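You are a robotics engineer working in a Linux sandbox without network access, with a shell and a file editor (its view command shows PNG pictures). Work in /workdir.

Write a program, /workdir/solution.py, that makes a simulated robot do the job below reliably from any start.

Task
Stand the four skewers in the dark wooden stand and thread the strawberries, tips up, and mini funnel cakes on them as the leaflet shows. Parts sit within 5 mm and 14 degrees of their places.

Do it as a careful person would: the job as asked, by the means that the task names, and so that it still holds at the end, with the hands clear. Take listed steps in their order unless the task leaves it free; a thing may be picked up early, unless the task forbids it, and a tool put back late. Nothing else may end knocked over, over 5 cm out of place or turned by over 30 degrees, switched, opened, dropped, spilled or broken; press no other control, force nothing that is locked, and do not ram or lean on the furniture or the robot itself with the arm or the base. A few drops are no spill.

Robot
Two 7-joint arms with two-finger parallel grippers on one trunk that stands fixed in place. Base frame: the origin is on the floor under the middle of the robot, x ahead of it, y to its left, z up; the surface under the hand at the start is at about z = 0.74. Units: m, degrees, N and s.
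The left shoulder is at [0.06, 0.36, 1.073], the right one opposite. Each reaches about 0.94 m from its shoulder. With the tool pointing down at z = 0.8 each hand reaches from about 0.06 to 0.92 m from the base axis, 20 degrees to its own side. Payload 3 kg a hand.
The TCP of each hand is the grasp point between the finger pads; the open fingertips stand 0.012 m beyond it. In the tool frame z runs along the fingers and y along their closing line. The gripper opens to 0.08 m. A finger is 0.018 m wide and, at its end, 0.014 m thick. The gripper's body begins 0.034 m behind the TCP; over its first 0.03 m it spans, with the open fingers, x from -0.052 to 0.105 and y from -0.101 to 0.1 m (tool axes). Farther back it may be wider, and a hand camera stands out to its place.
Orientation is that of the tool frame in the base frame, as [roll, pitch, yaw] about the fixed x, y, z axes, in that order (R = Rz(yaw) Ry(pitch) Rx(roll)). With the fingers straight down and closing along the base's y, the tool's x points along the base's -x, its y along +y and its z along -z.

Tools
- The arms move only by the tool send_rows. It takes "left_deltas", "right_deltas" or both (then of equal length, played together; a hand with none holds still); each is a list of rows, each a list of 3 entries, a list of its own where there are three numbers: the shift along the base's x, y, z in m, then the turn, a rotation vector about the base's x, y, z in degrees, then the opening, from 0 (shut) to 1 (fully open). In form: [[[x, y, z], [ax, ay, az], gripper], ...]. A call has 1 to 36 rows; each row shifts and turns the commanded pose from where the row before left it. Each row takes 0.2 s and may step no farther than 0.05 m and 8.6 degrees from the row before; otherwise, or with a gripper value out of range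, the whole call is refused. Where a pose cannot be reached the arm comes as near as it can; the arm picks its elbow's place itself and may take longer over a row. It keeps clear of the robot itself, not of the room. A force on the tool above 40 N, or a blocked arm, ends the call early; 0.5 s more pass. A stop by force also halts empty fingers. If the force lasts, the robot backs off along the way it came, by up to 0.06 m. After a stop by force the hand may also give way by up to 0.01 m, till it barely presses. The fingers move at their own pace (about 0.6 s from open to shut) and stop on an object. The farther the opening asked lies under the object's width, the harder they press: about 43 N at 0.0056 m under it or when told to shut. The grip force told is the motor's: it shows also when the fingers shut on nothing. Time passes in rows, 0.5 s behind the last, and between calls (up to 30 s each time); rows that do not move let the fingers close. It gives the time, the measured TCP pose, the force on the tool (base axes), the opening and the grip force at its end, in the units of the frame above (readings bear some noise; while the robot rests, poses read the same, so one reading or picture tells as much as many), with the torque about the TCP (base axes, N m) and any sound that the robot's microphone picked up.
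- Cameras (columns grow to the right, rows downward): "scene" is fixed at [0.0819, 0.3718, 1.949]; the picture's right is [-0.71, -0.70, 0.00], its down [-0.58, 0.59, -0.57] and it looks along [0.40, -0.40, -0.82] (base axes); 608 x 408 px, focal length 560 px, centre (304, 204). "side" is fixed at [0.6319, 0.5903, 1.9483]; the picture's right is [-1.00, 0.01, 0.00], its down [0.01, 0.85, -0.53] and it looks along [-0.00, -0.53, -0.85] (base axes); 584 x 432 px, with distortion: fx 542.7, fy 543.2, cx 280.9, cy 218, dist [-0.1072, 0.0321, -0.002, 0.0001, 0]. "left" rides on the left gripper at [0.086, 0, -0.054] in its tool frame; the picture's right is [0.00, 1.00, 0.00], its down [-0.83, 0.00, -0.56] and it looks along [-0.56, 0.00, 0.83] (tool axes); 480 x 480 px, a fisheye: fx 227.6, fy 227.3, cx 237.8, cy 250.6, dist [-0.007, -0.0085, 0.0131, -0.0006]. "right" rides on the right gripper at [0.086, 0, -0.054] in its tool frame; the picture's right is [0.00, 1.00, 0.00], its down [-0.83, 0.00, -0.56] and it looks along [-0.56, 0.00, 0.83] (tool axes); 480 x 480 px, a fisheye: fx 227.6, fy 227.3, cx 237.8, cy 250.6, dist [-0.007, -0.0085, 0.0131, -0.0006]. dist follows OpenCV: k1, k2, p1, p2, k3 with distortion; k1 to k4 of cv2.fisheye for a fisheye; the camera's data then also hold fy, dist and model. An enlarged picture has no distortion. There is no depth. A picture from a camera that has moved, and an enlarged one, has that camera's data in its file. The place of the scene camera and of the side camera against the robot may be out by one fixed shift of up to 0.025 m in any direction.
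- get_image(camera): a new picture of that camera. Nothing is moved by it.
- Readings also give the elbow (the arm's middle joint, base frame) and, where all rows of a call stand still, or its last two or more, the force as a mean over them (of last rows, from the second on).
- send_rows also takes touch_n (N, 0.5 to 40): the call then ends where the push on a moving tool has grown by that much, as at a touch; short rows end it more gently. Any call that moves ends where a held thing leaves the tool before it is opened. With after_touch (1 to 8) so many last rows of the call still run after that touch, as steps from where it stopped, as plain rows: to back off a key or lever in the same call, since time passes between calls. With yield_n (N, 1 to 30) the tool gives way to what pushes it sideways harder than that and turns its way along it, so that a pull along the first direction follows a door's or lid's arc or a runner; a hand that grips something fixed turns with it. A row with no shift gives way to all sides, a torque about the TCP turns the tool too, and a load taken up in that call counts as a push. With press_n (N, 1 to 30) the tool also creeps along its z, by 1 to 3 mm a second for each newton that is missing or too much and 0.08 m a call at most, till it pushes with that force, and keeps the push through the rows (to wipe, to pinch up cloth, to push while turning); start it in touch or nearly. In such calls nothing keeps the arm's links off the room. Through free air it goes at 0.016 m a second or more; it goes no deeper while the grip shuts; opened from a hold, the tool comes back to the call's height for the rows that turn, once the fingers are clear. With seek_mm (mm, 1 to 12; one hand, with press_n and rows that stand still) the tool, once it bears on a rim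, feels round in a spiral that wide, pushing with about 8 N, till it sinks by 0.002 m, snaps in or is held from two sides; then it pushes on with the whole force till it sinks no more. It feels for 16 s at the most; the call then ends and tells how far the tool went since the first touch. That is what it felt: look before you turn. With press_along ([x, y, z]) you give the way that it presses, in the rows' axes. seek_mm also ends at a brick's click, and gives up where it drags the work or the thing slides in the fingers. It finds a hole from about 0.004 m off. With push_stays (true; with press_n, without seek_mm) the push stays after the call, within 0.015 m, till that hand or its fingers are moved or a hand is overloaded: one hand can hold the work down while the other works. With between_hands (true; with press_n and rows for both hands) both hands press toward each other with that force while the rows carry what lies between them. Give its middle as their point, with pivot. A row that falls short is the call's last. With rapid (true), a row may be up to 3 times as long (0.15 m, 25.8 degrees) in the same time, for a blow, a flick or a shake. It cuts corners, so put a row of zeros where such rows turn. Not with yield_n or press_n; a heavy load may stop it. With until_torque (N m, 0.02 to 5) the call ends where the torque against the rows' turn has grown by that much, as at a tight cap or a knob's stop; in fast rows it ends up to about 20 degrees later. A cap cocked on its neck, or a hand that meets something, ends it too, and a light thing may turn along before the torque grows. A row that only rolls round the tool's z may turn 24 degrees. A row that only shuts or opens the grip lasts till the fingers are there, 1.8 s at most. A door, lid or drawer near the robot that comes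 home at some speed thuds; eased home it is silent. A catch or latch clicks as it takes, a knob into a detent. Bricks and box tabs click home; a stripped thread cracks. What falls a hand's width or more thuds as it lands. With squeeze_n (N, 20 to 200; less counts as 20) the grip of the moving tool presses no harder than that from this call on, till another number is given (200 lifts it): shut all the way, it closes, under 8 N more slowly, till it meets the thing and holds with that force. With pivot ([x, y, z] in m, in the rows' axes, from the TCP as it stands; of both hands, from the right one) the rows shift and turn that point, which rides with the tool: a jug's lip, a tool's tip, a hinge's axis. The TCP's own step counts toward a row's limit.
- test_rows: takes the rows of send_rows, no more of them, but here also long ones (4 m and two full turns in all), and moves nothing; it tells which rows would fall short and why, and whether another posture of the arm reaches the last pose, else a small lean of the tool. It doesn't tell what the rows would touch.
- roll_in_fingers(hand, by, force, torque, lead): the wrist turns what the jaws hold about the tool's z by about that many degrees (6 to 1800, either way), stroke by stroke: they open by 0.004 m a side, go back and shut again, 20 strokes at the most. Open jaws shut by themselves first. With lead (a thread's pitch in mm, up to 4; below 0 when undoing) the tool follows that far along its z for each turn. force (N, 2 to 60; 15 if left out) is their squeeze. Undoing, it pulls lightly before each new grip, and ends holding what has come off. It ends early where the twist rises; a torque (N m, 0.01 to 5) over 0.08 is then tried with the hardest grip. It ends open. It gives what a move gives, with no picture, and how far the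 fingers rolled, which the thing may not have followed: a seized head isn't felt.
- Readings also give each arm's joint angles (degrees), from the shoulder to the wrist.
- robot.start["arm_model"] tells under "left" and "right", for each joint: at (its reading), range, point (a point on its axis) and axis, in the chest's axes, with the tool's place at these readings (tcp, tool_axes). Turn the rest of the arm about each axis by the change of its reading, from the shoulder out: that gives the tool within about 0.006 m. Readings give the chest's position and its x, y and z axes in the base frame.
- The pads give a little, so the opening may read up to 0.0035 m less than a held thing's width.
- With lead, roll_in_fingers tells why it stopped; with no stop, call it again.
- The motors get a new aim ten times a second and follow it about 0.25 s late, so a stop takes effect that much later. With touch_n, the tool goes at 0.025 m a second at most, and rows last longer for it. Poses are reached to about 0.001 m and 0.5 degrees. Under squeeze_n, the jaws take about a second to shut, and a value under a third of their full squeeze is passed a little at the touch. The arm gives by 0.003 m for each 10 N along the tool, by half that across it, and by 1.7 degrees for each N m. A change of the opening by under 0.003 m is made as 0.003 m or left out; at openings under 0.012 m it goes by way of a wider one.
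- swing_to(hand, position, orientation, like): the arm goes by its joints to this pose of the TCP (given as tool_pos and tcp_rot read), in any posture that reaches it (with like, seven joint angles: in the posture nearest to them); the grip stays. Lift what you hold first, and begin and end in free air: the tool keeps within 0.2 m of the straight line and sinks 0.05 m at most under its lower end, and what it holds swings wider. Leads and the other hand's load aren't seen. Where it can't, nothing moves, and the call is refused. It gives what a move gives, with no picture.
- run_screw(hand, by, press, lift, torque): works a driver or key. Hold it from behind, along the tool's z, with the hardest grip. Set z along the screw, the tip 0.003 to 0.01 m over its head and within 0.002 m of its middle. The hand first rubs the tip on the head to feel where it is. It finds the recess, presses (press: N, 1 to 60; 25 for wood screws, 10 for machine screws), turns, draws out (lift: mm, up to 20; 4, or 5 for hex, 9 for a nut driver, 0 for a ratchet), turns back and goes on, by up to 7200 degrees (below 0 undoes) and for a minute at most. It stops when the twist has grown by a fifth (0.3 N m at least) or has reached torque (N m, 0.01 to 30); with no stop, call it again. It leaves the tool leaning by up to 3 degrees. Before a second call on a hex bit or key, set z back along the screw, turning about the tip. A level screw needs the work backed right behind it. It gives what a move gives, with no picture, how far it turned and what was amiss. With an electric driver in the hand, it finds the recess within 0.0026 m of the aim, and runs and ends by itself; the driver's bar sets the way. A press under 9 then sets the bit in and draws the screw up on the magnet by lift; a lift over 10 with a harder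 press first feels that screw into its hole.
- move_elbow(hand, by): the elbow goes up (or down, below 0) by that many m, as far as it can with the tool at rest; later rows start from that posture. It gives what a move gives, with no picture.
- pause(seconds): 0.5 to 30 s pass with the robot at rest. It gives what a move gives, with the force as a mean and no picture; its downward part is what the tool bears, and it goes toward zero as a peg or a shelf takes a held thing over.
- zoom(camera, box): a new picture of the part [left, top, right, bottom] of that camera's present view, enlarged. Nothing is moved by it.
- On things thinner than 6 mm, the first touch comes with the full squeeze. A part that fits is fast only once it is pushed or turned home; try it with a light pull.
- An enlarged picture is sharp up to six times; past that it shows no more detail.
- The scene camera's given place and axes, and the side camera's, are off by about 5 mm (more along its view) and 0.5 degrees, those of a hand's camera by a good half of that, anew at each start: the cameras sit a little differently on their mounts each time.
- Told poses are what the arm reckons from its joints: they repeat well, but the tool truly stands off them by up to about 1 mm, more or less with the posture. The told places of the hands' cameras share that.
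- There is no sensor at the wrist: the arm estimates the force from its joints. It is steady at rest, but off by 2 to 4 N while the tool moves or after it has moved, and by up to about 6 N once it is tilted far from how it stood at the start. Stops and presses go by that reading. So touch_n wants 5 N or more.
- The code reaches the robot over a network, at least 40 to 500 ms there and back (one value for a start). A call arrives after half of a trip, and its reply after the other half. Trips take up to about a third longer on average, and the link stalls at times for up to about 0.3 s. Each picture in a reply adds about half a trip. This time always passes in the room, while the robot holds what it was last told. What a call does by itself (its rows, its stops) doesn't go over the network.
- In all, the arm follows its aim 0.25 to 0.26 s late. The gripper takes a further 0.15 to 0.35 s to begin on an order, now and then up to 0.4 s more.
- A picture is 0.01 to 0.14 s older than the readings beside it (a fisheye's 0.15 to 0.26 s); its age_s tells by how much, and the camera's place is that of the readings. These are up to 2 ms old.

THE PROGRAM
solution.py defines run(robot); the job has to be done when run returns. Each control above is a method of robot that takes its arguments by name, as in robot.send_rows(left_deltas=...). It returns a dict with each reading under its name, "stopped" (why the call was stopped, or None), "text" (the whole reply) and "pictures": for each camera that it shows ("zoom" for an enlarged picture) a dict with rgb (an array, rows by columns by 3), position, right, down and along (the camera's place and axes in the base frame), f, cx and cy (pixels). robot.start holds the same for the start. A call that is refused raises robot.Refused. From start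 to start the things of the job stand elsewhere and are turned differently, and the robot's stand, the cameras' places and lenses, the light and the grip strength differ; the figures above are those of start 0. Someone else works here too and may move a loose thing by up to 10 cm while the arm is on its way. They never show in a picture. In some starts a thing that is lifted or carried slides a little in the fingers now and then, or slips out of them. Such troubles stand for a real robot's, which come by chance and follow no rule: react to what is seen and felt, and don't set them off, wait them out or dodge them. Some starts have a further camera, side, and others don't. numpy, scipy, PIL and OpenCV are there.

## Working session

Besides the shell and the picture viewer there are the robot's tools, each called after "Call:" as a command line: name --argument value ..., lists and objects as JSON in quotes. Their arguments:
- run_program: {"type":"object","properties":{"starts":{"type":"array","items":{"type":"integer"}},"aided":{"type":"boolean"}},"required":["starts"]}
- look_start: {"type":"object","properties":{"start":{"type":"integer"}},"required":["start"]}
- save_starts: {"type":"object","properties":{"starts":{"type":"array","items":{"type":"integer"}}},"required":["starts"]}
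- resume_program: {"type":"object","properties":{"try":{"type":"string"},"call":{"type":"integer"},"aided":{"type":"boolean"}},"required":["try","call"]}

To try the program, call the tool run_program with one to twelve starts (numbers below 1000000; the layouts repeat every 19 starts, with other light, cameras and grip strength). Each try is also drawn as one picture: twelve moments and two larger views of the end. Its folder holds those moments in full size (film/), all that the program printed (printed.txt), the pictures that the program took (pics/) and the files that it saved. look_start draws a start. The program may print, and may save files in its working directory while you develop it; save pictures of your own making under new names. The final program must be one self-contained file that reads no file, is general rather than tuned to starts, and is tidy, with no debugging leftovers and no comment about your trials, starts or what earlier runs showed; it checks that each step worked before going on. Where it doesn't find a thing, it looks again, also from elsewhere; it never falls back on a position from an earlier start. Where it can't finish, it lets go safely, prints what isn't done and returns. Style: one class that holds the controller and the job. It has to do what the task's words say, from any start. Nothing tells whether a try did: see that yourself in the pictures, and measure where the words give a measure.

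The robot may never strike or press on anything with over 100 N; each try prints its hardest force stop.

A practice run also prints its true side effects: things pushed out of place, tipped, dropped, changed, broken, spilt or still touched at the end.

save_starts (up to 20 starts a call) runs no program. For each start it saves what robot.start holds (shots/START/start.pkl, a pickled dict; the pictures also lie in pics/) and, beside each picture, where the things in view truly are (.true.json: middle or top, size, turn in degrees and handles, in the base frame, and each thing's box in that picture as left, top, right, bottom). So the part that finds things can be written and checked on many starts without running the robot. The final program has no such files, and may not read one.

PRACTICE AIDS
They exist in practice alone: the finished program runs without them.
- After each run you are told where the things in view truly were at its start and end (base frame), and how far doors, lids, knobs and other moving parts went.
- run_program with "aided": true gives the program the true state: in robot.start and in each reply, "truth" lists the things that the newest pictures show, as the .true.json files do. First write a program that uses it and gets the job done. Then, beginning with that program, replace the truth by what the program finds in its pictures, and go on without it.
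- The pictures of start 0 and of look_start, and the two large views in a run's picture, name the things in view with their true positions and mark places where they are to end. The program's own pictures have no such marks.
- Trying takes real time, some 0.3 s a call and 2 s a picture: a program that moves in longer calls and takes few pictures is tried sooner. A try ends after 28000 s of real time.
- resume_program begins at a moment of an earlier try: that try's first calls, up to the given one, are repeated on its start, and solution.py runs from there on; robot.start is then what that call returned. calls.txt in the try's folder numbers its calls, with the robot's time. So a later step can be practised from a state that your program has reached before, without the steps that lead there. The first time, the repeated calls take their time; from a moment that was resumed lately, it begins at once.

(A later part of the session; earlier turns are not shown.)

View /workdir/tmp/a.png

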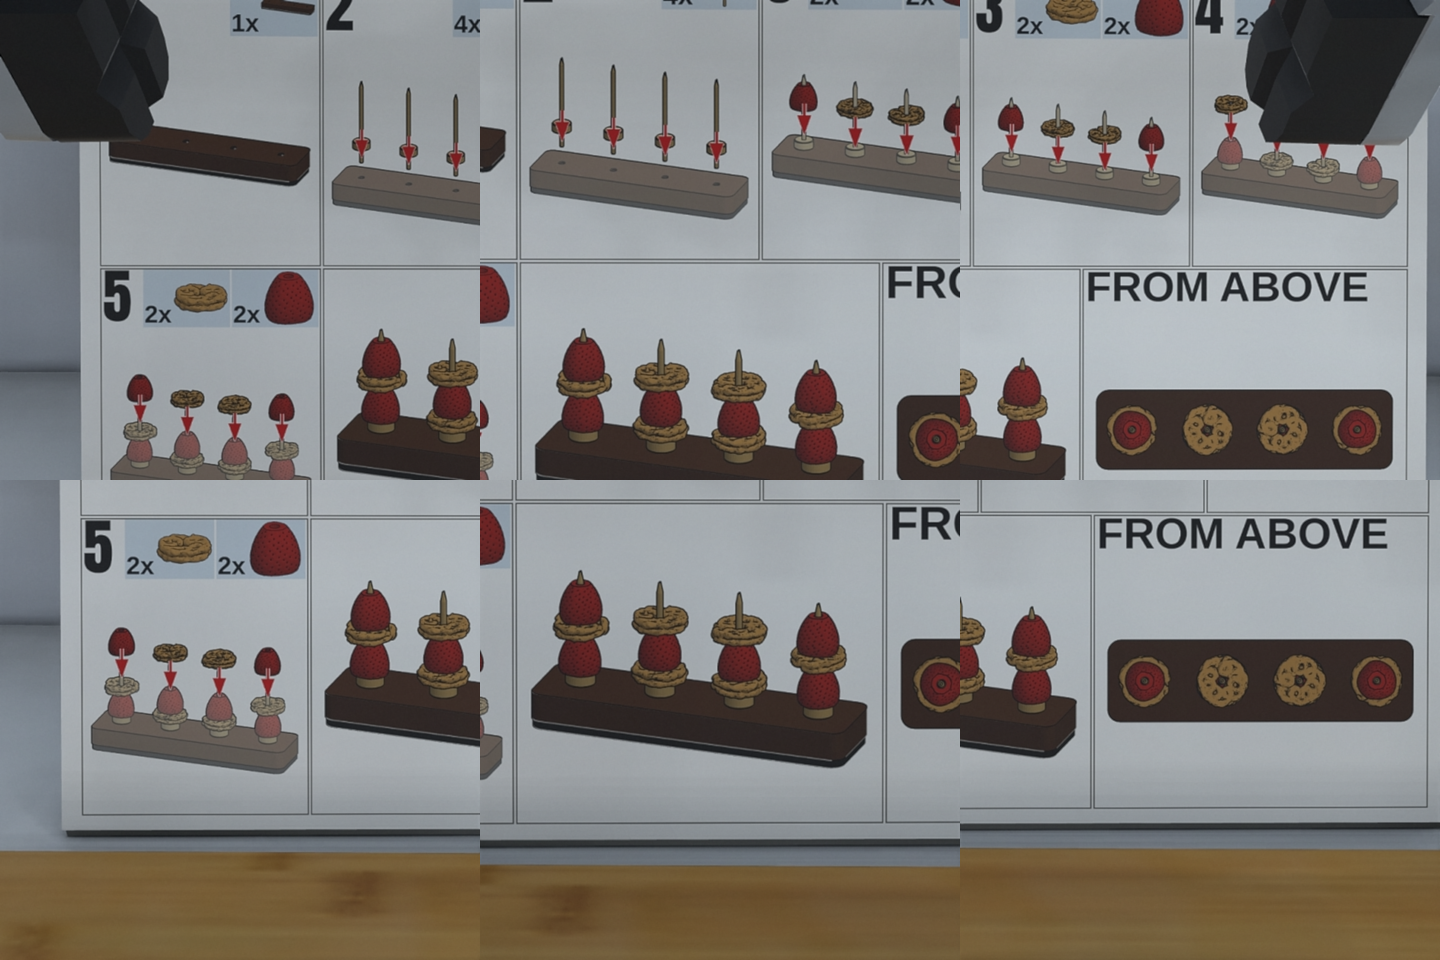

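View /workdir/tmp/b.png

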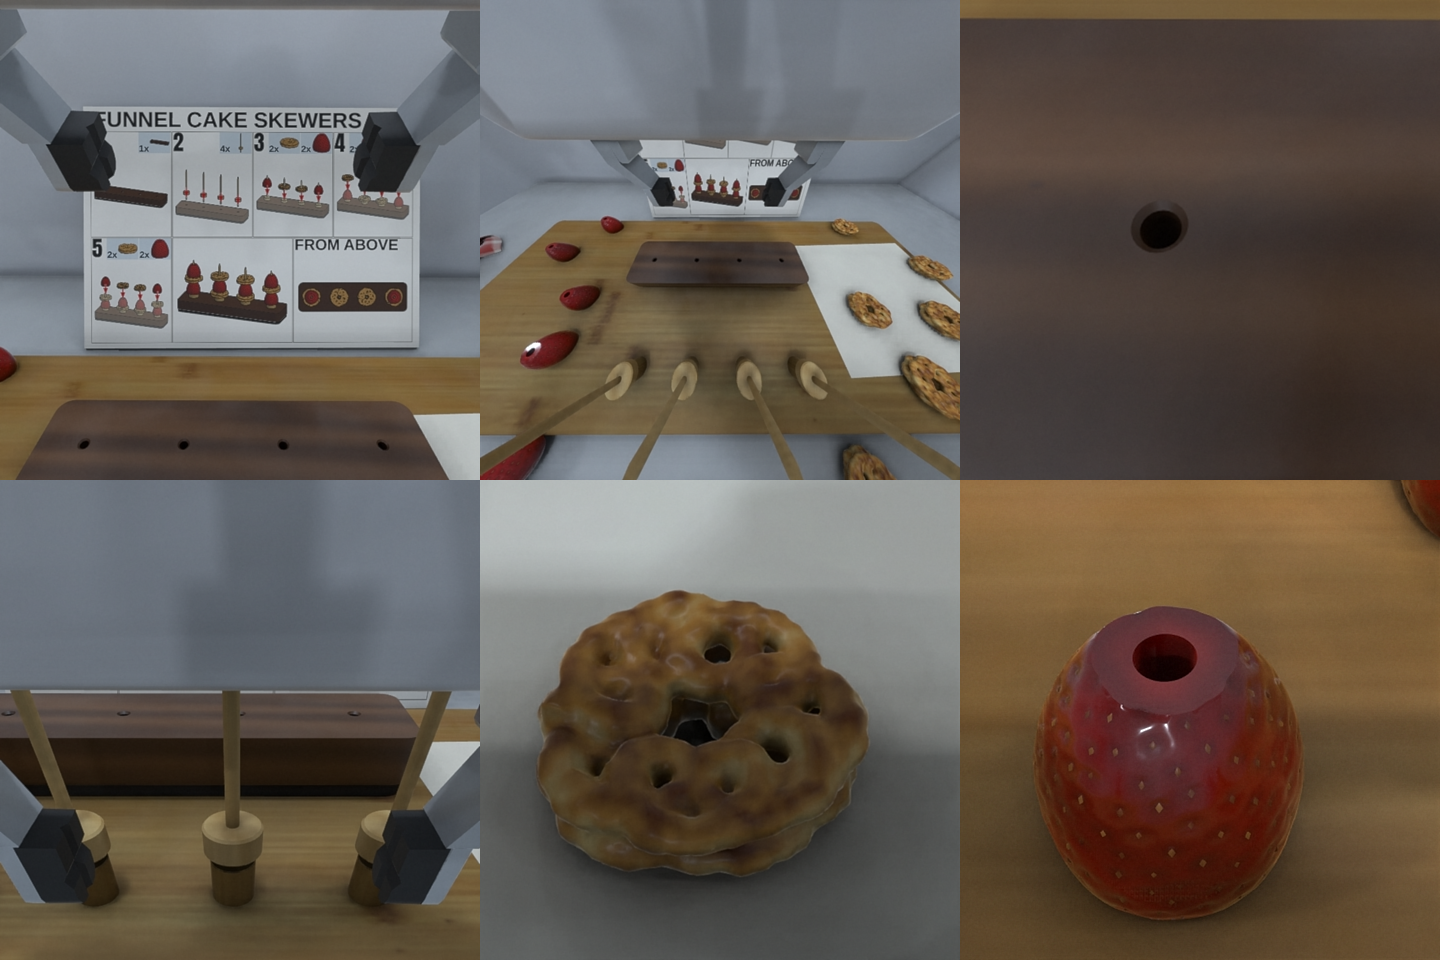

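```bash
cd /workdir; cat > tmp/chk.py <<'EOF'
import pickle,numpy as np,cv2,json
from scipy.spatial.transform import Rotation as Rot
np.set_printoptions(precision=4,suppress=True,linewidth=200)
tiles=[]
for s in range(19):
    st=pickle.load(open(f'shots/{s}/start.pkl','rb'))
    out=[]
    for h in ['left','right']:
        c=st['pictures'][h]; R=Rot.from_euler('xyz',st[h+'_tcp_rot'],degrees=True).as_matrix()
        out.append((R.T@(c['position']-st[h+'_tool_pos']),R.T@c['along']))
    print(s,*out[0],*out[1],c['f'],c['cx'],c['cy'],c['rgb'].shape,c['dist'])
EOF
python3 tmp/chk.py
mkdir -p dev; cat > dev/base.py <<'EOF'
import numpy as np, cv2, pickle, time
from scipy.spatial.transform import Rotation as Rot
np.set_printoptions(precision=4,suppress=True,linewidth=200)
def Rof(rpy): return Rot.from_euler('xyz', rpy, degrees=True).as_matrix()
def rot(ax,a): return Rot.from_euler(ax,a,degrees=True).as_matrix()
DOWN=np.diag([-1.,1,-1])
def ori(yaw=0,tilt=0,roll=0): return rot('z',yaw)@rot('y',-tilt)@rot('x',roll)@DOWN
def fproj(c,d):
    x,y,z=d
    r=np.hypot(x,y)+1e-9; th=np.arctan2(r,z); k=c['dist']
    t=th*(1+k[0]*th**2+k[1]*th**4+k[2]*th**6+k[3]*th**8)
    return np.array([c['cx']+c['f']*t*x/r,c['cy']+c['fy']*t*y/r])
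class C:
    def __init__(s, robot):
        s.r=robot; s.last=robot.start; s.log=[]
        s.g={h:min(1.,robot.start[h+'_grip_width']/0.08) for h in ('left','right')}
        s.cmd={h:s.pose(h) for h in ('left','right')}
        s.mount={}; s.lens={}
        for h in ('left','right'):
            c=robot.start['pictures'].get(h) or robot.get_image(camera=h)['pictures'][h]; p,R=s.pose(h)
            s.mount[h]=(R.T@(c['position']-p),R.T@np.array([c['right'],c['down'],c['along']]).T); s.lens[h]=c
    def pose(s,h):
        return np.array(s.last[h+'_tool_pos']), Rof(s.last[h+'_tcp_rot'])
    def move(s,h,p=None,R=None,g=None,step=0.04,rest=1,**kw):
        p0,R0=s.cmd[h]
        if R is None: R=R0
        if p is None: p=p0
        if g is not None: s.g[h]=g
        d=np.array(p)-p0; rv=Rot.from_matrix(R@R0.T).as_rotvec(degrees=True)
        n=int(max(1,np.ceil(np.linalg.norm(d)/step),np.ceil(np.linalg.norm(rv)/8)))
        rows=[[list(d/n),list(rv/n),s.g[h]]]*n+[[[0,0,0],[0,0,0],s.g[h]]]*rest
        s.last=s.r.send_rows(**{h+'_deltas':rows},**kw)
        s.cmd[h]=(np.array(p,float),R)
        q,Q=s.pose(h)
        print('%.1f'%s.last['t'],h,np.array(p),'err',(q-p)*1000,np.round(Rot.from_matrix(Q@R.T).as_rotvec(degrees=True),2),'F',s.last[h+'_force'],'w',s.last[h+'_grip_width'],s.last[h+'_grip_force'],s.last['stopped'] or '')
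        if s.last['stopped']: s.cmd[h]=s.pose(h); print('   ',[l for l in s.last['text'].split('\n') if not l.startswith(('left_','right_','chest'))])
    def zoom(s,h,P,size,name):
        p,R=s.pose(h); cp=p+R@s.mount[h][0]; cR=R@s.mount[h][1]
        d=cR.T@(np.array(P)-cp); u,v=fproj(s.lens[h],d); half=size/np.linalg.norm(d)*s.lens[h]['f']
        box=[int(max(0,u-half)),int(max(0,v-half)),int(min(480,u+half)),int(min(480,v+half))]
        z=s.r.zoom(camera=h,box=box); s.last=z
        return s.keep(h,z,'zoom',name,box)
    def look(s,h,name):
        z=s.r.get_image(camera=h); s.last=z
        return s.keep(h,z,h,name,None)
    def keep(s,h,z,key,name,box):
        p=dict(z['pictures'][key]); p.update(name=name,hand=h,box=box,truth=z.get('truth'),tool={k:s.pose(k) for k in ('left','right')},width={k:z[k+'_grip_width'] for k in ('left','right')})
        cv2.imwrite(name+'.png',p['rgb'][:,:,::-1]); s.log.append(p)
        return p
    def save(s): pickle.dump(s.log,open('log.pkl','wb'))
    def truth(s,name,near):
        T=[t for t in s.last.get('truth',[]) if name in t['name']]
        return min(T,key=lambda t:np.linalg.norm(np.array(t['centre'])[:2]-np.array(near)[:2])) if T else None
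EOF
cat > dev/e2.py <<'EOF'
def run(robot):
    c=C(robot); t0=time.time()
    H=np.array([0.73,-0.18,0.78])
    for h,o in (('right','left'),('left','right')):
        c.move(o,[0.45,0.45 if o=='left' else -0.55,1.05],DOWN)
        for i,(d,yaw,tilt,roll) in enumerate([((0,0,0.15),0,0,0),((-0.08,0,0.15),0,0,0),((0.06,0,0.15),0,0,0),((0,0.08,0.15),0,0,0),((0,-0.08,0.15),0,0,0),((0,0,0.25),0,0,0),((0,0,0.17),45,0,0),((0,0,0.17),90,0,0),((0,0,0.17),-45,0,0),((0,0,0.17),-90,0,0),((0,0,0.22),0,20,0),((-0.03,0,0.18),0,-20,0),((0,0,0.19),0,0,20),((0,0,0.19),0,0,-20)]):
            c.move(h,H+d,ori(yaw,tilt,roll))
            c.zoom(h,H,0.12,f'cal_{h}_{i}')
        c.move(h,H+(0,0,0.25),DOWN)
    c.move('left',[0.55,0.1,1.0],ori(-90,40))
    c.move('right',[0.55,-0.25,1.0],DOWN)
    c.zoom('left',[0.52,-0.25,1.05],0.12,'grip_side')
    c.move('right',[0.55,-0.25,1.0],ori(90),g=0.45,rest=4)
    c.zoom('left',[0.55,-0.25,1.05],0.12,'grip_front')
    c.save(); print('real',time.time()-t0)
EOF
cat dev/base.py dev/e2.py > solution.py
```

```text
0 [ 0.086  -0.0002 -0.0546] [-0.5616 -0.0006  0.8274] [ 0.0877  0.0007 -0.0542] [-0.5622 -0.0011  0.8269] 227.6 237.8 250.6 (480, 480, 3) [-0.007  -0.0085  0.0131 -0.0006]
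1 [ 0.0861 -0.0002 -0.0542] [-0.5622 -0.0007  0.8271] [ 0.0872  0.0002 -0.0543] [-0.561  -0.0007  0.8278] 227.6 237.8 250.6 (480, 480, 3) [-0.007  -0.0085  0.0131 -0.0006]
2 [ 0.0863 -0.0003 -0.0547] [-0.5641 -0.0009  0.8257] [ 0.0883  0.0001 -0.0546] [-0.5644  0.      0.8255] 227.6 237.8 250.6 (480, 480, 3) [-0.007  -0.0085  0.0131 -0.0006]
3 [ 0.0858  0.     -0.0544] [-0.5615  0.0011  0.8275] [ 0.0862 -0.0022 -0.0545] [-0.562   0.0021  0.8272] 227.6 237.8 250.6 (480, 480, 3) [-0.007  -0.0085  0.0131 -0.0006]
4 [ 0.0856 -0.     -0.0543] [-0.561   0.0002  0.8279] [ 0.0865 -0.0015 -0.0546] [-0.5612 -0.0004  0.8278] 227.6 237.8 250.6 (480, 480, 3) [-0.007  -0.0085  0.0131 -0.0006]
5 [ 0.0862 -0.0005 -0.0546] [-0.5617 -0.0005  0.8273] [ 0.0883 -0.0008 -0.0546] [-0.5617 -0.0001  0.8274] 227.6 237.8 250.6 (480, 480, 3) [-0.007  -0.0085  0.0131 -0.0006]
6 [ 0.0863 -0.0004 -0.0546] [-0.5617  0.0004  0.8274] [ 0.0875  0.0011 -0.0544] [-0.5623  0.0002  0.8269] 227.6 237.8 250.6 (480, 480, 3) [-0.007  -0.0085  0.0131 -0.0006]
7 [ 0.0866 -0.0001 -0.0545] [-0.5626 -0.0005  0.8267] [ 0.0854  0.0018 -0.0544] [-0.5622 -0.0001  0.827 ] 227.6 237.8 250.6 (480, 480, 3) [-0.007  -0.0085  0.0131 -0.0006]
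8 [ 0.0859 -0.     -0.0545] [-0.5641 -0.0005  0.8257] [ 0.0863 -0.0022 -0.0544] [-0.5636 -0.0006  0.826 ] 227.6 237.8 250.6 (480, 480, 3) [-0.007  -0.0085  0.0131 -0.0006]
9 [ 0.0861 -0.0005 -0.0545] [-0.562  -0.0003  0.8272] [ 0.0886  0.0004 -0.0542] [-0.5626 -0.0004  0.8268] 227.6 237.8 250.6 (480, 480, 3) [-0.007  -0.0085  0.0131 -0.0006]
10 [ 0.0866  0.0001 -0.0546] [-0.563   0.0008  0.8265] [ 0.0861  0.0013 -0.0545] [-0.5632  0.0007  0.8263] 227.6 237.8 250.6 (480, 480, 3) [-0.007  -0.0085  0.0131 -0.0006]
11 [ 0.0861 -0.0001 -0.0545] [-0.5625 -0.0007  0.8268] [ 0.0876  0.0003 -0.0545] [-0.5625  0.0002  0.8268] 227.6 237.8 250.6 (480, 480, 3) [-0.007  -0.0085  0.0131 -0.0006]
12 [ 0.0862 -0.0002 -0.0546] [-0.562   0.      0.8272] [ 0.0884 -0.0009 -0.0546] [-0.562  -0.0003  0.8272] 227.6 237.8 250.6 (480, 480, 3) [-0.007  -0.0085  0.0131 -0.0006]
13 [ 0.0865 -0.     -0.0545] [-0.5622  0.0001  0.8271] [ 0.0867  0.0016 -0.0539] [-0.562   0.0001  0.8271] 227.6 237.8 250.6 (480, 480, 3) [-0.007  -0.0085  0.0131 -0.0006]
14 [ 0.0864 -0.0003 -0.0546] [-0.5618  0.0013  0.8272] [ 0.0879  0.0011 -0.0547] [-0.5622  0.0013  0.827 ] 227.6 237.8 250.6 (480, 480, 3) [-0.007  -0.0085  0.0131 -0.0006]
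15 [ 0.0862  0.0005 -0.0545] [-0.5624  0.      0.8269] [ 0.0838  0.0004 -0.0544] [-0.5617 -0.0001  0.8273] 227.6 237.8 250.6 (480, 480, 3) [-0.007  -0.0085  0.0131 -0.0006]
16 [ 0.0861 -0.0002 -0.0545] [-0.5639 -0.0006  0.8258] [ 0.0882  0.0001 -0.0543] [-0.5637 -0.0009  0.826 ] 227.6 237.8 250.6 (480, 480, 3) [-0.007  -0.0085  0.0131 -0.0006]
17 [ 0.0864 -0.0003 -0.0545] [-0.5634  0.0005  0.8262] [ 0.0881  0.0008 -0.0543] [-0.5636  0.0009  0.8261] 227.6 237.8 250.6 (480, 480, 3) [-0.007  -0.0085  0.0131 -0.0006]
18 [ 0.0864  0.0003 -0.0546] [-0.5626 -0.0001  0.8267] [ 0.0843 -0.0002 -0.0544] [-0.5626  0.      0.8267] 227.6 237.8 250.6 (480, 480, 3) [-0.007  -0.0085  0.0131 -0.0006]
```

Call:
run_program --starts '[0]' --aided true

```text
start 0: the program crashed; ended at 5 s after 3 calls; force stops 0; side effects: none; picture: runs/003_start0/film.png
truly, at the start (base frame, m): bamboo skewer middle [0.6, -0.075, 0.818], turned -90.0 degrees; cored strawberry middle [0.533, 0.02, 0.763], turned -136.0 degrees; mini funnel cake middle [0.516, -0.332, 0.748], turned -105.0 degrees; cored strawberry middle [0.621, 0.041, 0.769], turned 99.0 degrees; bamboo skewer middle [0.6, -0.145, 0.818], turned -90.0 degrees; mini funnel cake middle [0.588, -0.445, 0.76], turned -175.0 degrees; cored strawberry middle [0.64, 0.246, 0.769], turned -172.0 degrees; mini funnel cake middle [0.652, -0.533, 0.76], turned -157.0 degrees; bamboo skewer middle [0.6, -0.215, 0.818], turned -90.0 degrees; mini funnel cake middle [0.666, -0.423, 0.76], turned 102.0 degrees; cored strawberry middle [0.842, 0.081, 0.769], turned 72.0 degrees; mini funnel cake middle [0.843, -0.496, 0.76], turned -36.0 degrees; bamboo skewer middle [0.6, -0.285, 0.818], turned -90.0 degrees; cored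 strawberry middle [0.683, 0.046, 0.769], turned -7.0 degrees; mini funnel cake middle [0.737, -0.597, 0.76], turned -48.0 degrees; cored strawberry middle [0.767, 0.141, 0.769], turned -138.0 degrees
truly, at the end (base frame, m): bamboo skewer middle [0.6, -0.075, 0.818], turned -90.0 degrees; cored strawberry middle [0.533, 0.02, 0.763], turned -136.0 degrees; mini funnel cake middle [0.516, -0.332, 0.748], turned -105.0 degrees; cored strawberry middle [0.621, 0.041, 0.769], turned 99.0 degrees; bamboo skewer middle [0.6, -0.145, 0.818], turned -90.0 degrees; mini funnel cake middle [0.588, -0.445, 0.76], turned -175.0 degrees; cored strawberry middle [0.64, 0.246, 0.769], turned -172.0 degrees; mini funnel cake middle [0.652, -0.533, 0.76], turned -157.0 degrees; bamboo skewer middle [0.6, -0.215, 0.818], turned -90.0 degrees; mini funnel cake middle [0.666, -0.423, 0.76], turned 102.0 degrees; cored strawberry middle [0.842, 0.081, 0.769], turned 72.0 degrees; mini funnel cake middle [0.843, -0.496, 0.76], turned -36.0 degrees; bamboo skewer middle [0.6, -0.285, 0.818], turned -90.0 degrees; cored strawberry middle [0.683, 0.046, 0.769], turned -7.0 degrees; mini funnel cake middle [0.737, -0.597, 0.76], turned -48.0 degrees; cored strawberry middle [0.767, 0.141, 0.769], turned -138.0 degrees
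2.5 left [0.45 0.45 1.05] err [-0.5 -0.1 -0.2] [0.  0.  0.1] F [1.9, 0.8, -0.3] w 0.08 0.0 
5.0 right [ 0.73 -0.18  0.93] err [-0.6  0.2 -0.4] [0.1 0.  0.1] F [0.5, -1.7, 2.0] w 0.08 0.1 
Traceback (most recent call last):
  File "solution.py", line 61, in run
    c.zoom(h,H,0.12,f'cal_{h}_{i}')
    ~~~~~~^^^^^^^^^^^^^^^^^^^^^^^^^
  File "solution.py", line 42, in zoom
    return s.keep(h,z,'zoom',name,box)
           ~~~~~~^^^^^^^^^^^^^^^^^^^^^
  File "solution.py", line 47, in keep
    p=dict(z['pictures'][key]); p.update(name=name,hand=h,box=box,truth=z.get('truth'),tool={k:s.pose(k) for k in ('left','right')},width={k:z[k+'_grip_width'] for k in ('left','right')})
                                                                                               ~~~~~~^^^
  File "solution.py", line 23, in pose
    return np.array(s.last[h+'_tool_pos']), Rof(s.last[h+'_tcp_rot'])
                    ~~~~~~^^^^^^^^^^^^^^^
KeyError: 'left_tool_pos'
```

```bash
cd /workdir; ls runs; cat runs/*003*/printed.txt | cut -c1-170 | head -20
```

```text
002_start0
003_start0
2.5 left [0.45 0.45 1.05] err [-0.5 -0.1 -0.2] [0.  0.  0.1] F [1.9, 0.8, -0.3] w 0.08 0.0 
5.0 right [ 0.73 -0.18  0.93] err [-0.6  0.2 -0.4] [0.1 0.  0.1] F [0.5, -1.7, 2.0] w 0.08 0.1 
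Traceback (most recent call last):
  File "solution.py", line 61, in run
    c.zoom(h,H,0.12,f'cal_{h}_{i}')
    ~~~~~~^^^^^^^^^^^^^^^^^^^^^^^^^
  File "solution.py", line 42, in zoom
    return s.keep(h,z,'zoom',name,box)
           ~~~~~~^^^^^^^^^^^^^^^^^^^^^
  File "solution.py", line 47, in keep
    p=dict(z['pictures'][key]); p.update(name=name,hand=h,box=box,truth=z.get('truth'),tool={k:s.pose(k) for k in ('left','right')},width={k:z[k+'_grip_width'] for k in (
                                                                                               ~~~~~~^^^
  File "solution.py", line 23, in pose
    return np.array(s.last[h+'_tool_pos']), Rof(s.last[h+'_tcp_rot'])
                    ~~~~~~^^^^^^^^^^^^^^^
KeyError: 'left_tool_pos'
```

```bash
cd /workdir; python3 - <<'EOF'
s=open('dev/base.py').read()
s=s.replace("z=s.r.zoom(camera=h,box=box); s.last=z","z=s.r.zoom(camera=h,box=box)").replace("z=s.r.get_image(camera=h); s.last=z","z=s.r.get_image(camera=h)").replace("z[k+'_grip_width'] for k","s.last[k+'_grip_width'] for k")
s=s.replace("        cv2.imwrite(name+'.png'","        s.tr=z.get('truth')\n        cv2.imwrite(name+'.png'").replace("s.last.get('truth',[])","s.tr").replace("s.log=[]","s.log=[]; s.tr=robot.start.get('truth')")
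open('dev/base.py','w').write(s)
EOF
cat dev/base.py dev/e2.py > solution.py
```

```text
(no output)
```

Call:
run_program --starts '[0]' --aided true

```text
start 0: the program ran to its end; ended at 97 s after 65 calls; force stops 0; side effects: none; picture: runs/004_start0/film.png
truly, at the start (base frame, m): bamboo skewer middle [0.6, -0.075, 0.818], turned -90.0 degrees; cored strawberry middle [0.533, 0.02, 0.763], turned -136.0 degrees; mini funnel cake middle [0.516, -0.332, 0.748], turned -105.0 degrees; cored strawberry middle [0.621, 0.041, 0.769], turned 99.0 degrees; bamboo skewer middle [0.6, -0.145, 0.818], turned -90.0 degrees; mini funnel cake middle [0.588, -0.445, 0.76], turned -175.0 degrees; cored strawberry middle [0.64, 0.246, 0.769], turned -172.0 degrees; mini funnel cake middle [0.652, -0.533, 0.76], turned -157.0 degrees; bamboo skewer middle [0.6, -0.215, 0.818], turned -90.0 degrees; mini funnel cake middle [0.666, -0.423, 0.76], turned 102.0 degrees; cored strawberry middle [0.842, 0.081, 0.769], turned 72.0 degrees; mini funnel cake middle [0.843, -0.496, 0.76], turned -36.0 degrees; bamboo skewer middle [0.6, -0.285, 0.818], turned -90.0 degrees; cored strawberry middle [0.683, 0.046, 0.769], turned -7.0 degrees; mini funnel cake middle [0.737, -0.597, 0.76], turned -48.0 degrees; cored strawberry middle [0.767, 0.141, 0.769], turned -138.0 degrees
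truly, at the end (base frame, m): bamboo skewer middle [0.6, -0.075, 0.818], turned -90.0 degrees; cored strawberry middle [0.533, 0.02, 0.763], turned -136.0 degrees; mini funnel cake middle [0.516, -0.332, 0.748], turned -105.0 degrees; cored strawberry middle [0.621, 0.041, 0.769], turned 99.0 degrees; bamboo skewer middle [0.6, -0.145, 0.818], turned -90.0 degrees; mini funnel cake middle [0.588, -0.445, 0.76], turned -175.0 degrees; cored strawberry middle [0.64, 0.246, 0.769], turned -172.0 degrees; mini funnel cake middle [0.652, -0.533, 0.76], turned -157.0 degrees; bamboo skewer middle [0.6, -0.215, 0.818], turned -90.0 degrees; mini funnel cake middle [0.666, -0.423, 0.76], turned 102.0 degrees; cored strawberry middle [0.842, 0.081, 0.769], turned 72.0 degrees; mini funnel cake middle [0.843, -0.496, 0.76], turned -36.0 degrees; bamboo skewer middle [0.6, -0.285, 0.818], turned -90.0 degrees; cored strawberry middle [0.683, 0.046, 0.769], turned -7.0 degrees; mini funnel cake middle [0.737, -0.597, 0.76], turned -48.0 degrees; cored strawberry middle [0.767, 0.141, 0.769], turned -138.0 degrees
. ] [0.2 0.1 0. ] F [0.5, -0.8, 0.8] w 0.08 0.0 
31.8 right [ 0.73 -0.18  1.  ] err [-0.3  0.4  0.3] [ 0.09 -0.    0.03] F [-0.6, 0.1, 0.8] w 0.08 0.0 
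34.2 right [ 0.7  -0.18  0.96] err [-0.8  0.1 -0.2] [0.09 0.1  0.27] F [0.3, -0.4, 0.3] w 0.08 0.0 
36.3 right [ 0.73 -0.18  0.97] err [ 0.  -0.7  0.5] [ 0.  -0.2  0.2] F [-0.6, -0.9, 0.0] w 0.08 0.0 
38.7 right [ 0.73 -0.18  0.97] err [-0.6  0.2  0.4] [-0.  -0.1  0. ] F [0.4, -1.3, 1.4] w 0.08 0.1 
40.6 right [ 0.73 -0.18  1.03] err [-0.3  0.   1. ] [ 0.  -0.1  0.1] F [0.7, -1.4, 0.3] w 0.08 0.1 
44.1 right [ 0.45 -0.55  1.05] err [-0.3  0.6  0.3] [-0.2 -0.2  0.1] F [0.5, 0.2, 1.2] w 0.08 0.0 
48.7 left [ 0.73 -0.18  0.93] err [-26.3  60.   10.6] [0.  0.  0.1] F [0.3, -0.1, 1.1] w 0.08 0.0 
50.9 left [ 0.65 -0.18  0.93] err [-25.9  59.8  11.6] [ 0.  -0.1  0.1] F [1.2, -0.2, 0.4] w 0.08 0.0 
52.9 left [ 0.79 -0.18  0.93] err [-85.   60.8  10.5] [-0.1 -0.   0.1] F [1.7, 0.4, 0.3] w 0.08 0.0 
55.4 left [ 0.73 -0.1   0.93] err [-85.7  61.5  10.9] [0.  0.  0.1] F [0.6, 0.5, 1.9] w 0.08 0.0 
57.7 left [ 0.73 -0.26  0.93] err [-85.4  68.9  10.6] [0.  0.  0.1] F [0.0, 1.9, 0.0] w 0.08 0.0 
60.0 left [ 0.73 -0.18  1.03] err [-85.7  69.3  11. ] [0.  0.  0.1] F [1.2, 0.6, -0.6] w 0.08 0.1 
62.7 left [ 0.73 -0.18  0.95] err [-85.1  68.8  10.8] [-0.07  0.21 -0.  ] F [1.7, -0.1, 1.0] w 0.08 0.1 
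65.4 left [ 0.73 -0.18  0.95] err [-85.3  68.5  11.6] [-0.   0.   0.1] F [0.6, -0.1, 0.0] w 0.08 0.0 
70.2 left [ 0.73 -0.18  0.95] err [-85.2  68.9  11.2] [ 0.   -0.14  0.  ] F [2.2, 2.4, 0.0] w 0.08 0.1 
72.8 left [ 0.73 -0.18  0.95] err [-85.4  69.   10.6] [ 0.1 -0.2 -0. ] F [-0.9, 2.2, 0.1] w 0.08 0.1 
76.6 left [ 0.73 -0.18  1.  ] err [-85.5  68.5  11.8] [ 0.   0.2 -0.1] F [-0.2, 1.3, -1.5] w 0.08 0.0 
78.9 left [ 0.7  -0.18  0.96] err [-85.6  69.3  10.9] [-0.19  0.   -0.03] F [1.0, 1.9, -0.2] w 0.08 0.0 
81.2 left [ 0.73 -0.18  0.97] err [-87.   70.2  10.9] [-0.2 -0.2  0.2] F [2.2, 1.4, -0.1] w 0.08 0.2 
83.7 left [ 0.73 -0.18  0.97] err [-85.2  69.   12. ] [ 0.  -0.1  0.1] F [-0.1, -0.9, -1.1] w 0.08 0.1 
85.6 left [ 0.73 -0.18  1.03] err [-85.4  68.9  10.9] [ 0.1 -0.3  0.2] F [0.9, 1.2, 0.1] w 0.08 0.0 
89.3 left [0.55 0.1  1.  ] err [-84.6  68.3  11.9] [-0.1  0.  -0.1] F [0.6, 1.6, -0.3] w 0.08 0.1 
92.2 right [ 0.55 -0.25  1.  ] err [-0.2  0.2  0. ] [-0.1 -0.1  0.1] F [-0.2, -0.2, 1.1] w 0.08 0.1 
96.5 right [ 0.55 -0.25  1.  ] err [-0.1  0.4  0. ] [0.1 0.  0. ] F [-0.1, -1.0, 1.2] w 0.0363 0.1 
real 68.77456831932068
```

```bash
cd /workdir; ls runs; python3 -c "
import cv2,numpy as np,glob
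d=sorted(glob.glob('runs/*'))[-1]+'/'
r=lambda n:cv2.resize(cv2.imread(d+n+'.png'),(480,480))[::-1,::-1]
cv2.imwrite('tmp/a.png',np.vstack([np.hstack([r('cal_right_0'),r('cal_right_6'),r('cal_left_7')]),np.hstack([r('cal_left_10'),r('grip_side'),r('grip_front')])]))
"
```

```text
002_start0
003_start0
004_start0
```

View /workdir/tmp/a.png

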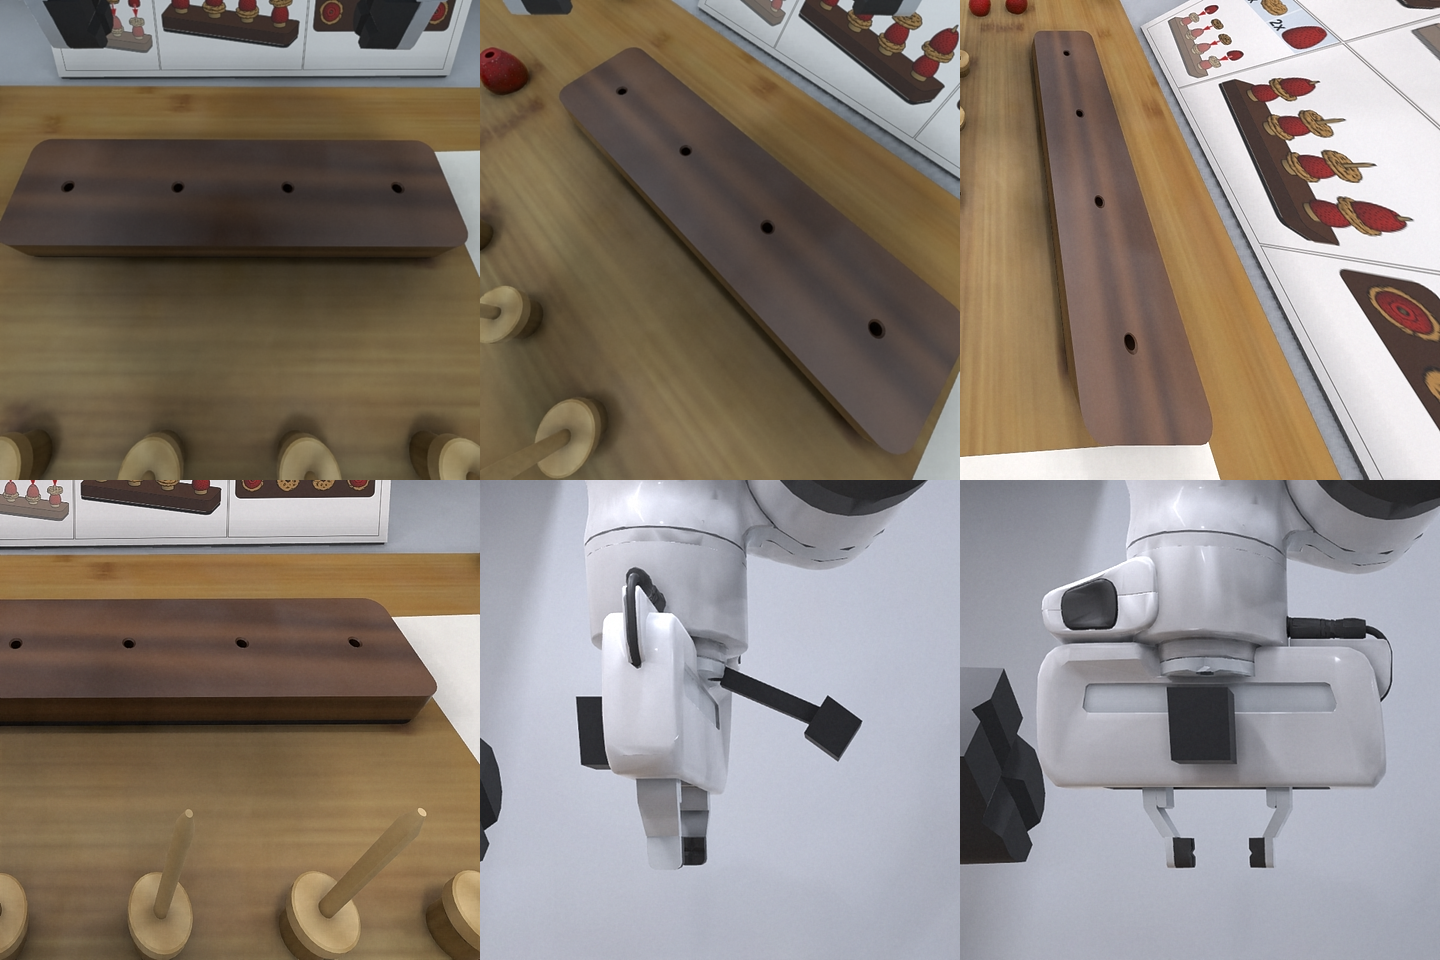

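```bash
cd /workdir; cat > dev/ba1.py <<'EOF'
import pickle,numpy as np,cv2,sys
from scipy.spatial.transform import Rotation as Rot
from scipy.optimize import least_squares
np.set_printoptions(precision=2,suppress=True,linewidth=200)
L=pickle.load(open(sys.argv[1]+'/log.pkl','rb'))
H0=np.array([[0.73,-0.18+d,0.782] for d in (-.105,-.035,.035,.105)])
def cam(p): return np.array(p['position']),np.array([p['right'],p['down'],p['along']]).T
def proj(p,P,c=None):
    o,R=c or cam(p); d=(P-o)@R; return d[...,:2]/d[...,2:]*p['f']+[p['cx'],p['cy']]
for h in ('right','left'):
    obs=[]
    for p in L:
        if not p['name'].startswith('cal_'+h): continue
        g=cv2.GaussianBlur(p['rgb'].astype(np.float32).sum(2),(0,0),0.7)
        for j,P in enumerate(H0):
            u,v=proj(p,P); r=int(0.009*p['f']/((P-cam(p)[0])@cam(p)[1][:,2]))+3
            if not(r<u<g.shape[1]-r and r<v<g.shape[0]-r): continue
            w=g[int(v)-r:int(v)+r,int(u)-r:int(u)+r]; m=np.median(w); lo=w.min()
            if lo>0.5*m: continue
            a=np.clip((lo+0.5*(m-lo)-w)/(0.3*(m-lo))+0.0,0,1)
            yy,xx=np.mgrid[:2*r,:2*r]
            obs.append((p,j,np.array([(a*xx).sum()/a.sum()+int(u)-r+.5,(a*yy).sum()/a.sum()+int(v)-r+.5])))
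    def res(x,full=True):
        out=[]
        for p,j,uv in obs:
            o,R=cam(p); T=p['tool'][h][1]
            o=o+T@x[:3]*1e-3; R=R@Rot.from_rotvec(x[3:6],degrees=True).as_matrix()
            P=H0[j]+x[6+3*j:9+3*j]*1e-3
            out.append((proj(p,P,(o,R))-uv)/p['f']*((P-o)@R[:,2])*1000)
        return np.array(out).ravel()
    x0=np.zeros(18); print(h,len(obs),'raw',np.std(res(x0)))
    r=least_squares(res,x0,loss='soft_l1',f_scale=0.5); print('cam',r.x[:6],'\nholes',r.x[6:].reshape(4,3),np.std(r.fun))
    R=r.fun.reshape(-1,2); last=None
    for (p,j,uv),e in zip(obs,R):
        if p['name']!=last: print('\n',p['name'],end=' '); last=p['name']
        print(e,end=' ')
    print()
    p=L[0]; o,R=cam(p); 
    print([ (q['tool'][h][1].T@(cam(q)[0]-q['tool'][h][0])*1000) for q in L if q['name'].startswith('cal_'+h)])
EOF
python3 dev/ba1.py runs/004_start0
```

```text
right 51 raw 5.721809557798073
cam [-0.76 -0.94  2.89 -0.26 -0.05 -0.1 ] 
holes [[ 7.52 -6.35  2.72]
 [ 7.84 -0.75  2.02]
 [ 7.71  5.43  2.4 ]
 [ 8.27  8.43  3.38]] 0.507853571557312

 cal_right_0 [-0.1   0.07] [-0.26  0.1 ] [-0.22  0.1 ] [ 0.22 -0.01] 
 cal_right_1 [ 0.15 -0.21] [-0.04 -0.46] [-0.01 -0.3 ] [ 0.54 -0.07] 
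 cal_right_2 [ 0.18 -0.7 ] [ 0.05 -0.4 ] [-0.36 -0.83] [-0.1  -1.49] 
 cal_right_3 [0.12 0.17] [0.23 0.08] [0.1  0.11] [0.05 0.51] 
 cal_right_4 [0.34 0.14] [-0.15  0.14] [-0.18  0.12] [ 0.45 -0.17] 
 cal_right_5 [-0.15 -0.02] [-0.46  0.05] [-0.28 -0.01] 
 cal_right_6 [-1.36  0.06] [0.18 0.36] [0.24 0.53] [-2.46  1.35] 
 cal_right_7 [ 0.37 -1.6 ] [0.09 0.84] [0.38 0.56] [-0.05 -0.53] 
 cal_right_8 [-0.31  0.25] [-0.38 -0.15] [ 1.85 -0.36] 
 cal_right_9 [-0.26 -0.11] [ 0.48 -0.07] [0.64 0.22] 
 cal_right_10 [0.41 0.26] [0.15 0.15] [0.25 0.02] [-0.36 -0.03] 
 cal_right_11 [ 0.29 -0.23] [-0.08 -0.01] [-0.2  -0.12] 
 cal_right_12 [0.03 0.08] [-0.33 -0.11] [-0.36 -0.31] [-0.39 -0.16] 
 cal_right_13 [0.13 0.19] [-0.06  0.21] [-0.08  0.5 ] 
[array([ 87.5 ,   0.75, -54.2 ]), array([ 87.41,   0.45, -54.15]), array([ 87.3 ,   0.05, -54.65]), array([ 87.3 ,   0.25, -54.3 ]), array([ 87.7 ,   0.34, -54.2 ]), array([ 87.6 ,   0.15, -54.4 ]), array([ 86.69,   1.52, -54.3 ]), array([ 85.89,   1.41, -54.15]), array([ 87.42,  -0.91, -53.95]), array([ 86.69,  -1.39, -54.1 ]), array([ 87.65,   0.3 , -54.78]), array([ 87.66,   0.53, -54.18]), array([ 87.48,   1.11, -54.19]), array([ 87.71,   0.39, -54.47])]
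left 52 raw 4.29578154268834
cam [ 3.01 -3.41 -2.43 -0.23  0.01  0.08] 
holes [[ 8.12 -6.83  3.08]
 [ 8.68 -1.91  2.18]
 [ 7.91  3.27  2.81]
 [ 7.45  7.01  3.75]] 0.47247170979434

 cal_left_0 [-0.12  0.11] [-0.01  0.3 ] [-0.59  0.06] [ 0.08 -0.23] 
 cal_left_1 [-0.27 -0.2 ] [-0.3  -0.29] [-0.54 -0.25] [ 0.16 -0.06] 
 cal_left_2 [-0.13  0.01] [-0.22  0.23] [-0.51  0.05] [ 0.04 -0.33] 
 cal_left_3 [-1.38 -0.08] [-0.95 -0.09] [0.15 0.07] 
 cal_left_4 [ 0.46 -0.29] [ 0.12 -0.23] [-0.17 -0.22] [-0.23 -0.11] 
 cal_left_5 [0.26 0.14] [-0.1   0.32] [-0.35 -0.18] [ 0.36 -0.48] 
 cal_left_6 [0.39 0.29] [0.33 0.24] [0.45 0.21] [-0.5   0.41] 
 cal_left_7 [-0.1 -0.4] [0.01 1.13] [0.45 0.84] [ 0.36 -0.35] 
 cal_left_8 [-1.18 -0.34] [-0.13 -0.33] [ 1.07 -0.18] 
 cal_left_9 [ 0.44 -0.24] [ 1.17 -0.25] [1.69 0.21] 
 cal_left_10 [0.38 0.35] [0.09 0.15] [-0.22  0.33] [-0.13  0.34] 
 cal_left_11 [0.36 0.1 ] [-1.65 -0.21] [-0.35 -0.06] [0.21 0.2 ] 
 cal_left_12 [-0.41  0.53] [-0.76 -0.22] [ 0.6  -0.42] 
 cal_left_13 [ 0.46 -0.32] [0.65 0.15] [0.12 0.12] [-0.22  0.51] 
[array([ 86.2 ,  -0.35, -54.7 ]), array([ 86.01,  -0.15, -54.05]), array([ 86.2 ,  -0.25, -54.7 ]), array([ 86.1 ,  -0.25, -54.2 ]), array([ 86.4 ,  -0.15, -54.6 ]), array([ 86.2 ,  -0.75, -54.3 ]), array([ 86.32,  -0.19, -54.3 ]), array([ 86.5 ,   0.25, -54.2 ]), array([ 85.96,  -0.4 , -54.45]), array([ 86.  ,  -0.11, -54.55]), array([ 86.07,  -0.17, -54.37]), array([ 86.31,  -0.5 , -54.68]), array([ 86.19,  -0.09, -54.66]), array([ 86.38,  -0.46, -54.05])]
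```

```bash
cd /workdir; cat > dev/e3.py <<'EOF'
def run(robot):
    c=C(robot); t0=time.time()
    holes=[np.array([0.738,-0.179+d,0.786]) for d in (-.1125,-.0375,.0375,.1125)]
    c.move('left',[0.5,0.35,1.05],DOWN)
    h='right'
    for i,(y,off) in enumerate(zip((-0.285,-0.215,-0.145,-0.075),((0,0),(0.001,0),(0,0.002),(-0.002,0)))):
        c.move(h,[0.6,y,0.93],DOWN,g=0.4)
        c.move(h,[0.6,y,0.860])
        if i==0: c.zoom(h,[0.6,y,0.83],0.06,'sk_pre')
        c.move(h,g=0.,rest=6)
        c.move(h,[0.6,y,0.92],step=0.015)
        if i==0: c.zoom(h,[0.6,y,0.89],0.06,'sk_held')
        P=holes[i]+[*off,0]
        c.move(h,P+[0,0,0.108+0.02])
        c.move(h,P+[0,0,0.108+0.005])
        c.zoom(h,P+[0,0,0.012],0.03,f'sk_over{i}')
        c.move(h,P+[0,0,0.108-0.04],step=0.004,touch_n=6)
        c.zoom(h,P+[0,0,0.012],0.03,f'sk_in{i}')
        print([t for t in c.tr if 'skewer' in t['name'] and t['centre'][0]>0.7])
        c.move(h,g=0.4,rest=4)
        c.move(h,c.cmd[h][0]+[0,0,0.07])
    c.move(h,[0.64,-0.18,0.95])
    c.zoom(h,[0.738,-0.18,0.84],0.12,'all')
    print([t for t in c.tr if 'skewer' in t['name']])
    c.save(); print('real',time.time()-t0)
EOF
cat dev/base.py dev/e3.py > solution.py
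cat > dev/mont.py <<'EOF'
import cv2,numpy as np,glob,sys,os
d=sys.argv[1]
if d=='.': d=sorted(glob.glob('/workdir/runs/*'))[-1]
elif not os.path.isdir(d): d=glob.glob('/workdir/runs/'+d+'*')[0]
W=int(os.environ.get('W',400)); N=int(os.environ.get('N',4))
fs=[f for n in sys.argv[2:] for f in sorted(glob.glob(d+'/'+n+'.png')+glob.glob(d+'/'+n+'.jpg'))]
ims=[]
for f in fs:
    im=cv2.imread(f); s=W/max(im.shape[:2]); im=cv2.resize(im,None,fx=s,fy=s,interpolation=cv2.INTER_AREA)
    if not os.environ.get('RAW'): im=im[::-1,::-1]
    t=np.zeros((W,W,3),np.uint8); t[:im.shape[0],:im.shape[1]]=im[:W,:W]
    cv2.putText(t,os.path.basename(f)[:-4],(3,14),0,0.5,(0,255,255),1); ims.append(t)
N=min(N,len(ims))
while len(ims)%N: ims.append(np.zeros_like(ims[0]))
cv2.imwrite('/workdir/tmp/a.png',np.vstack([np.hstack(ims[i:i+N]) for i in range(0,len(ims),N)]))
EOF
```

```text
(no output)
```

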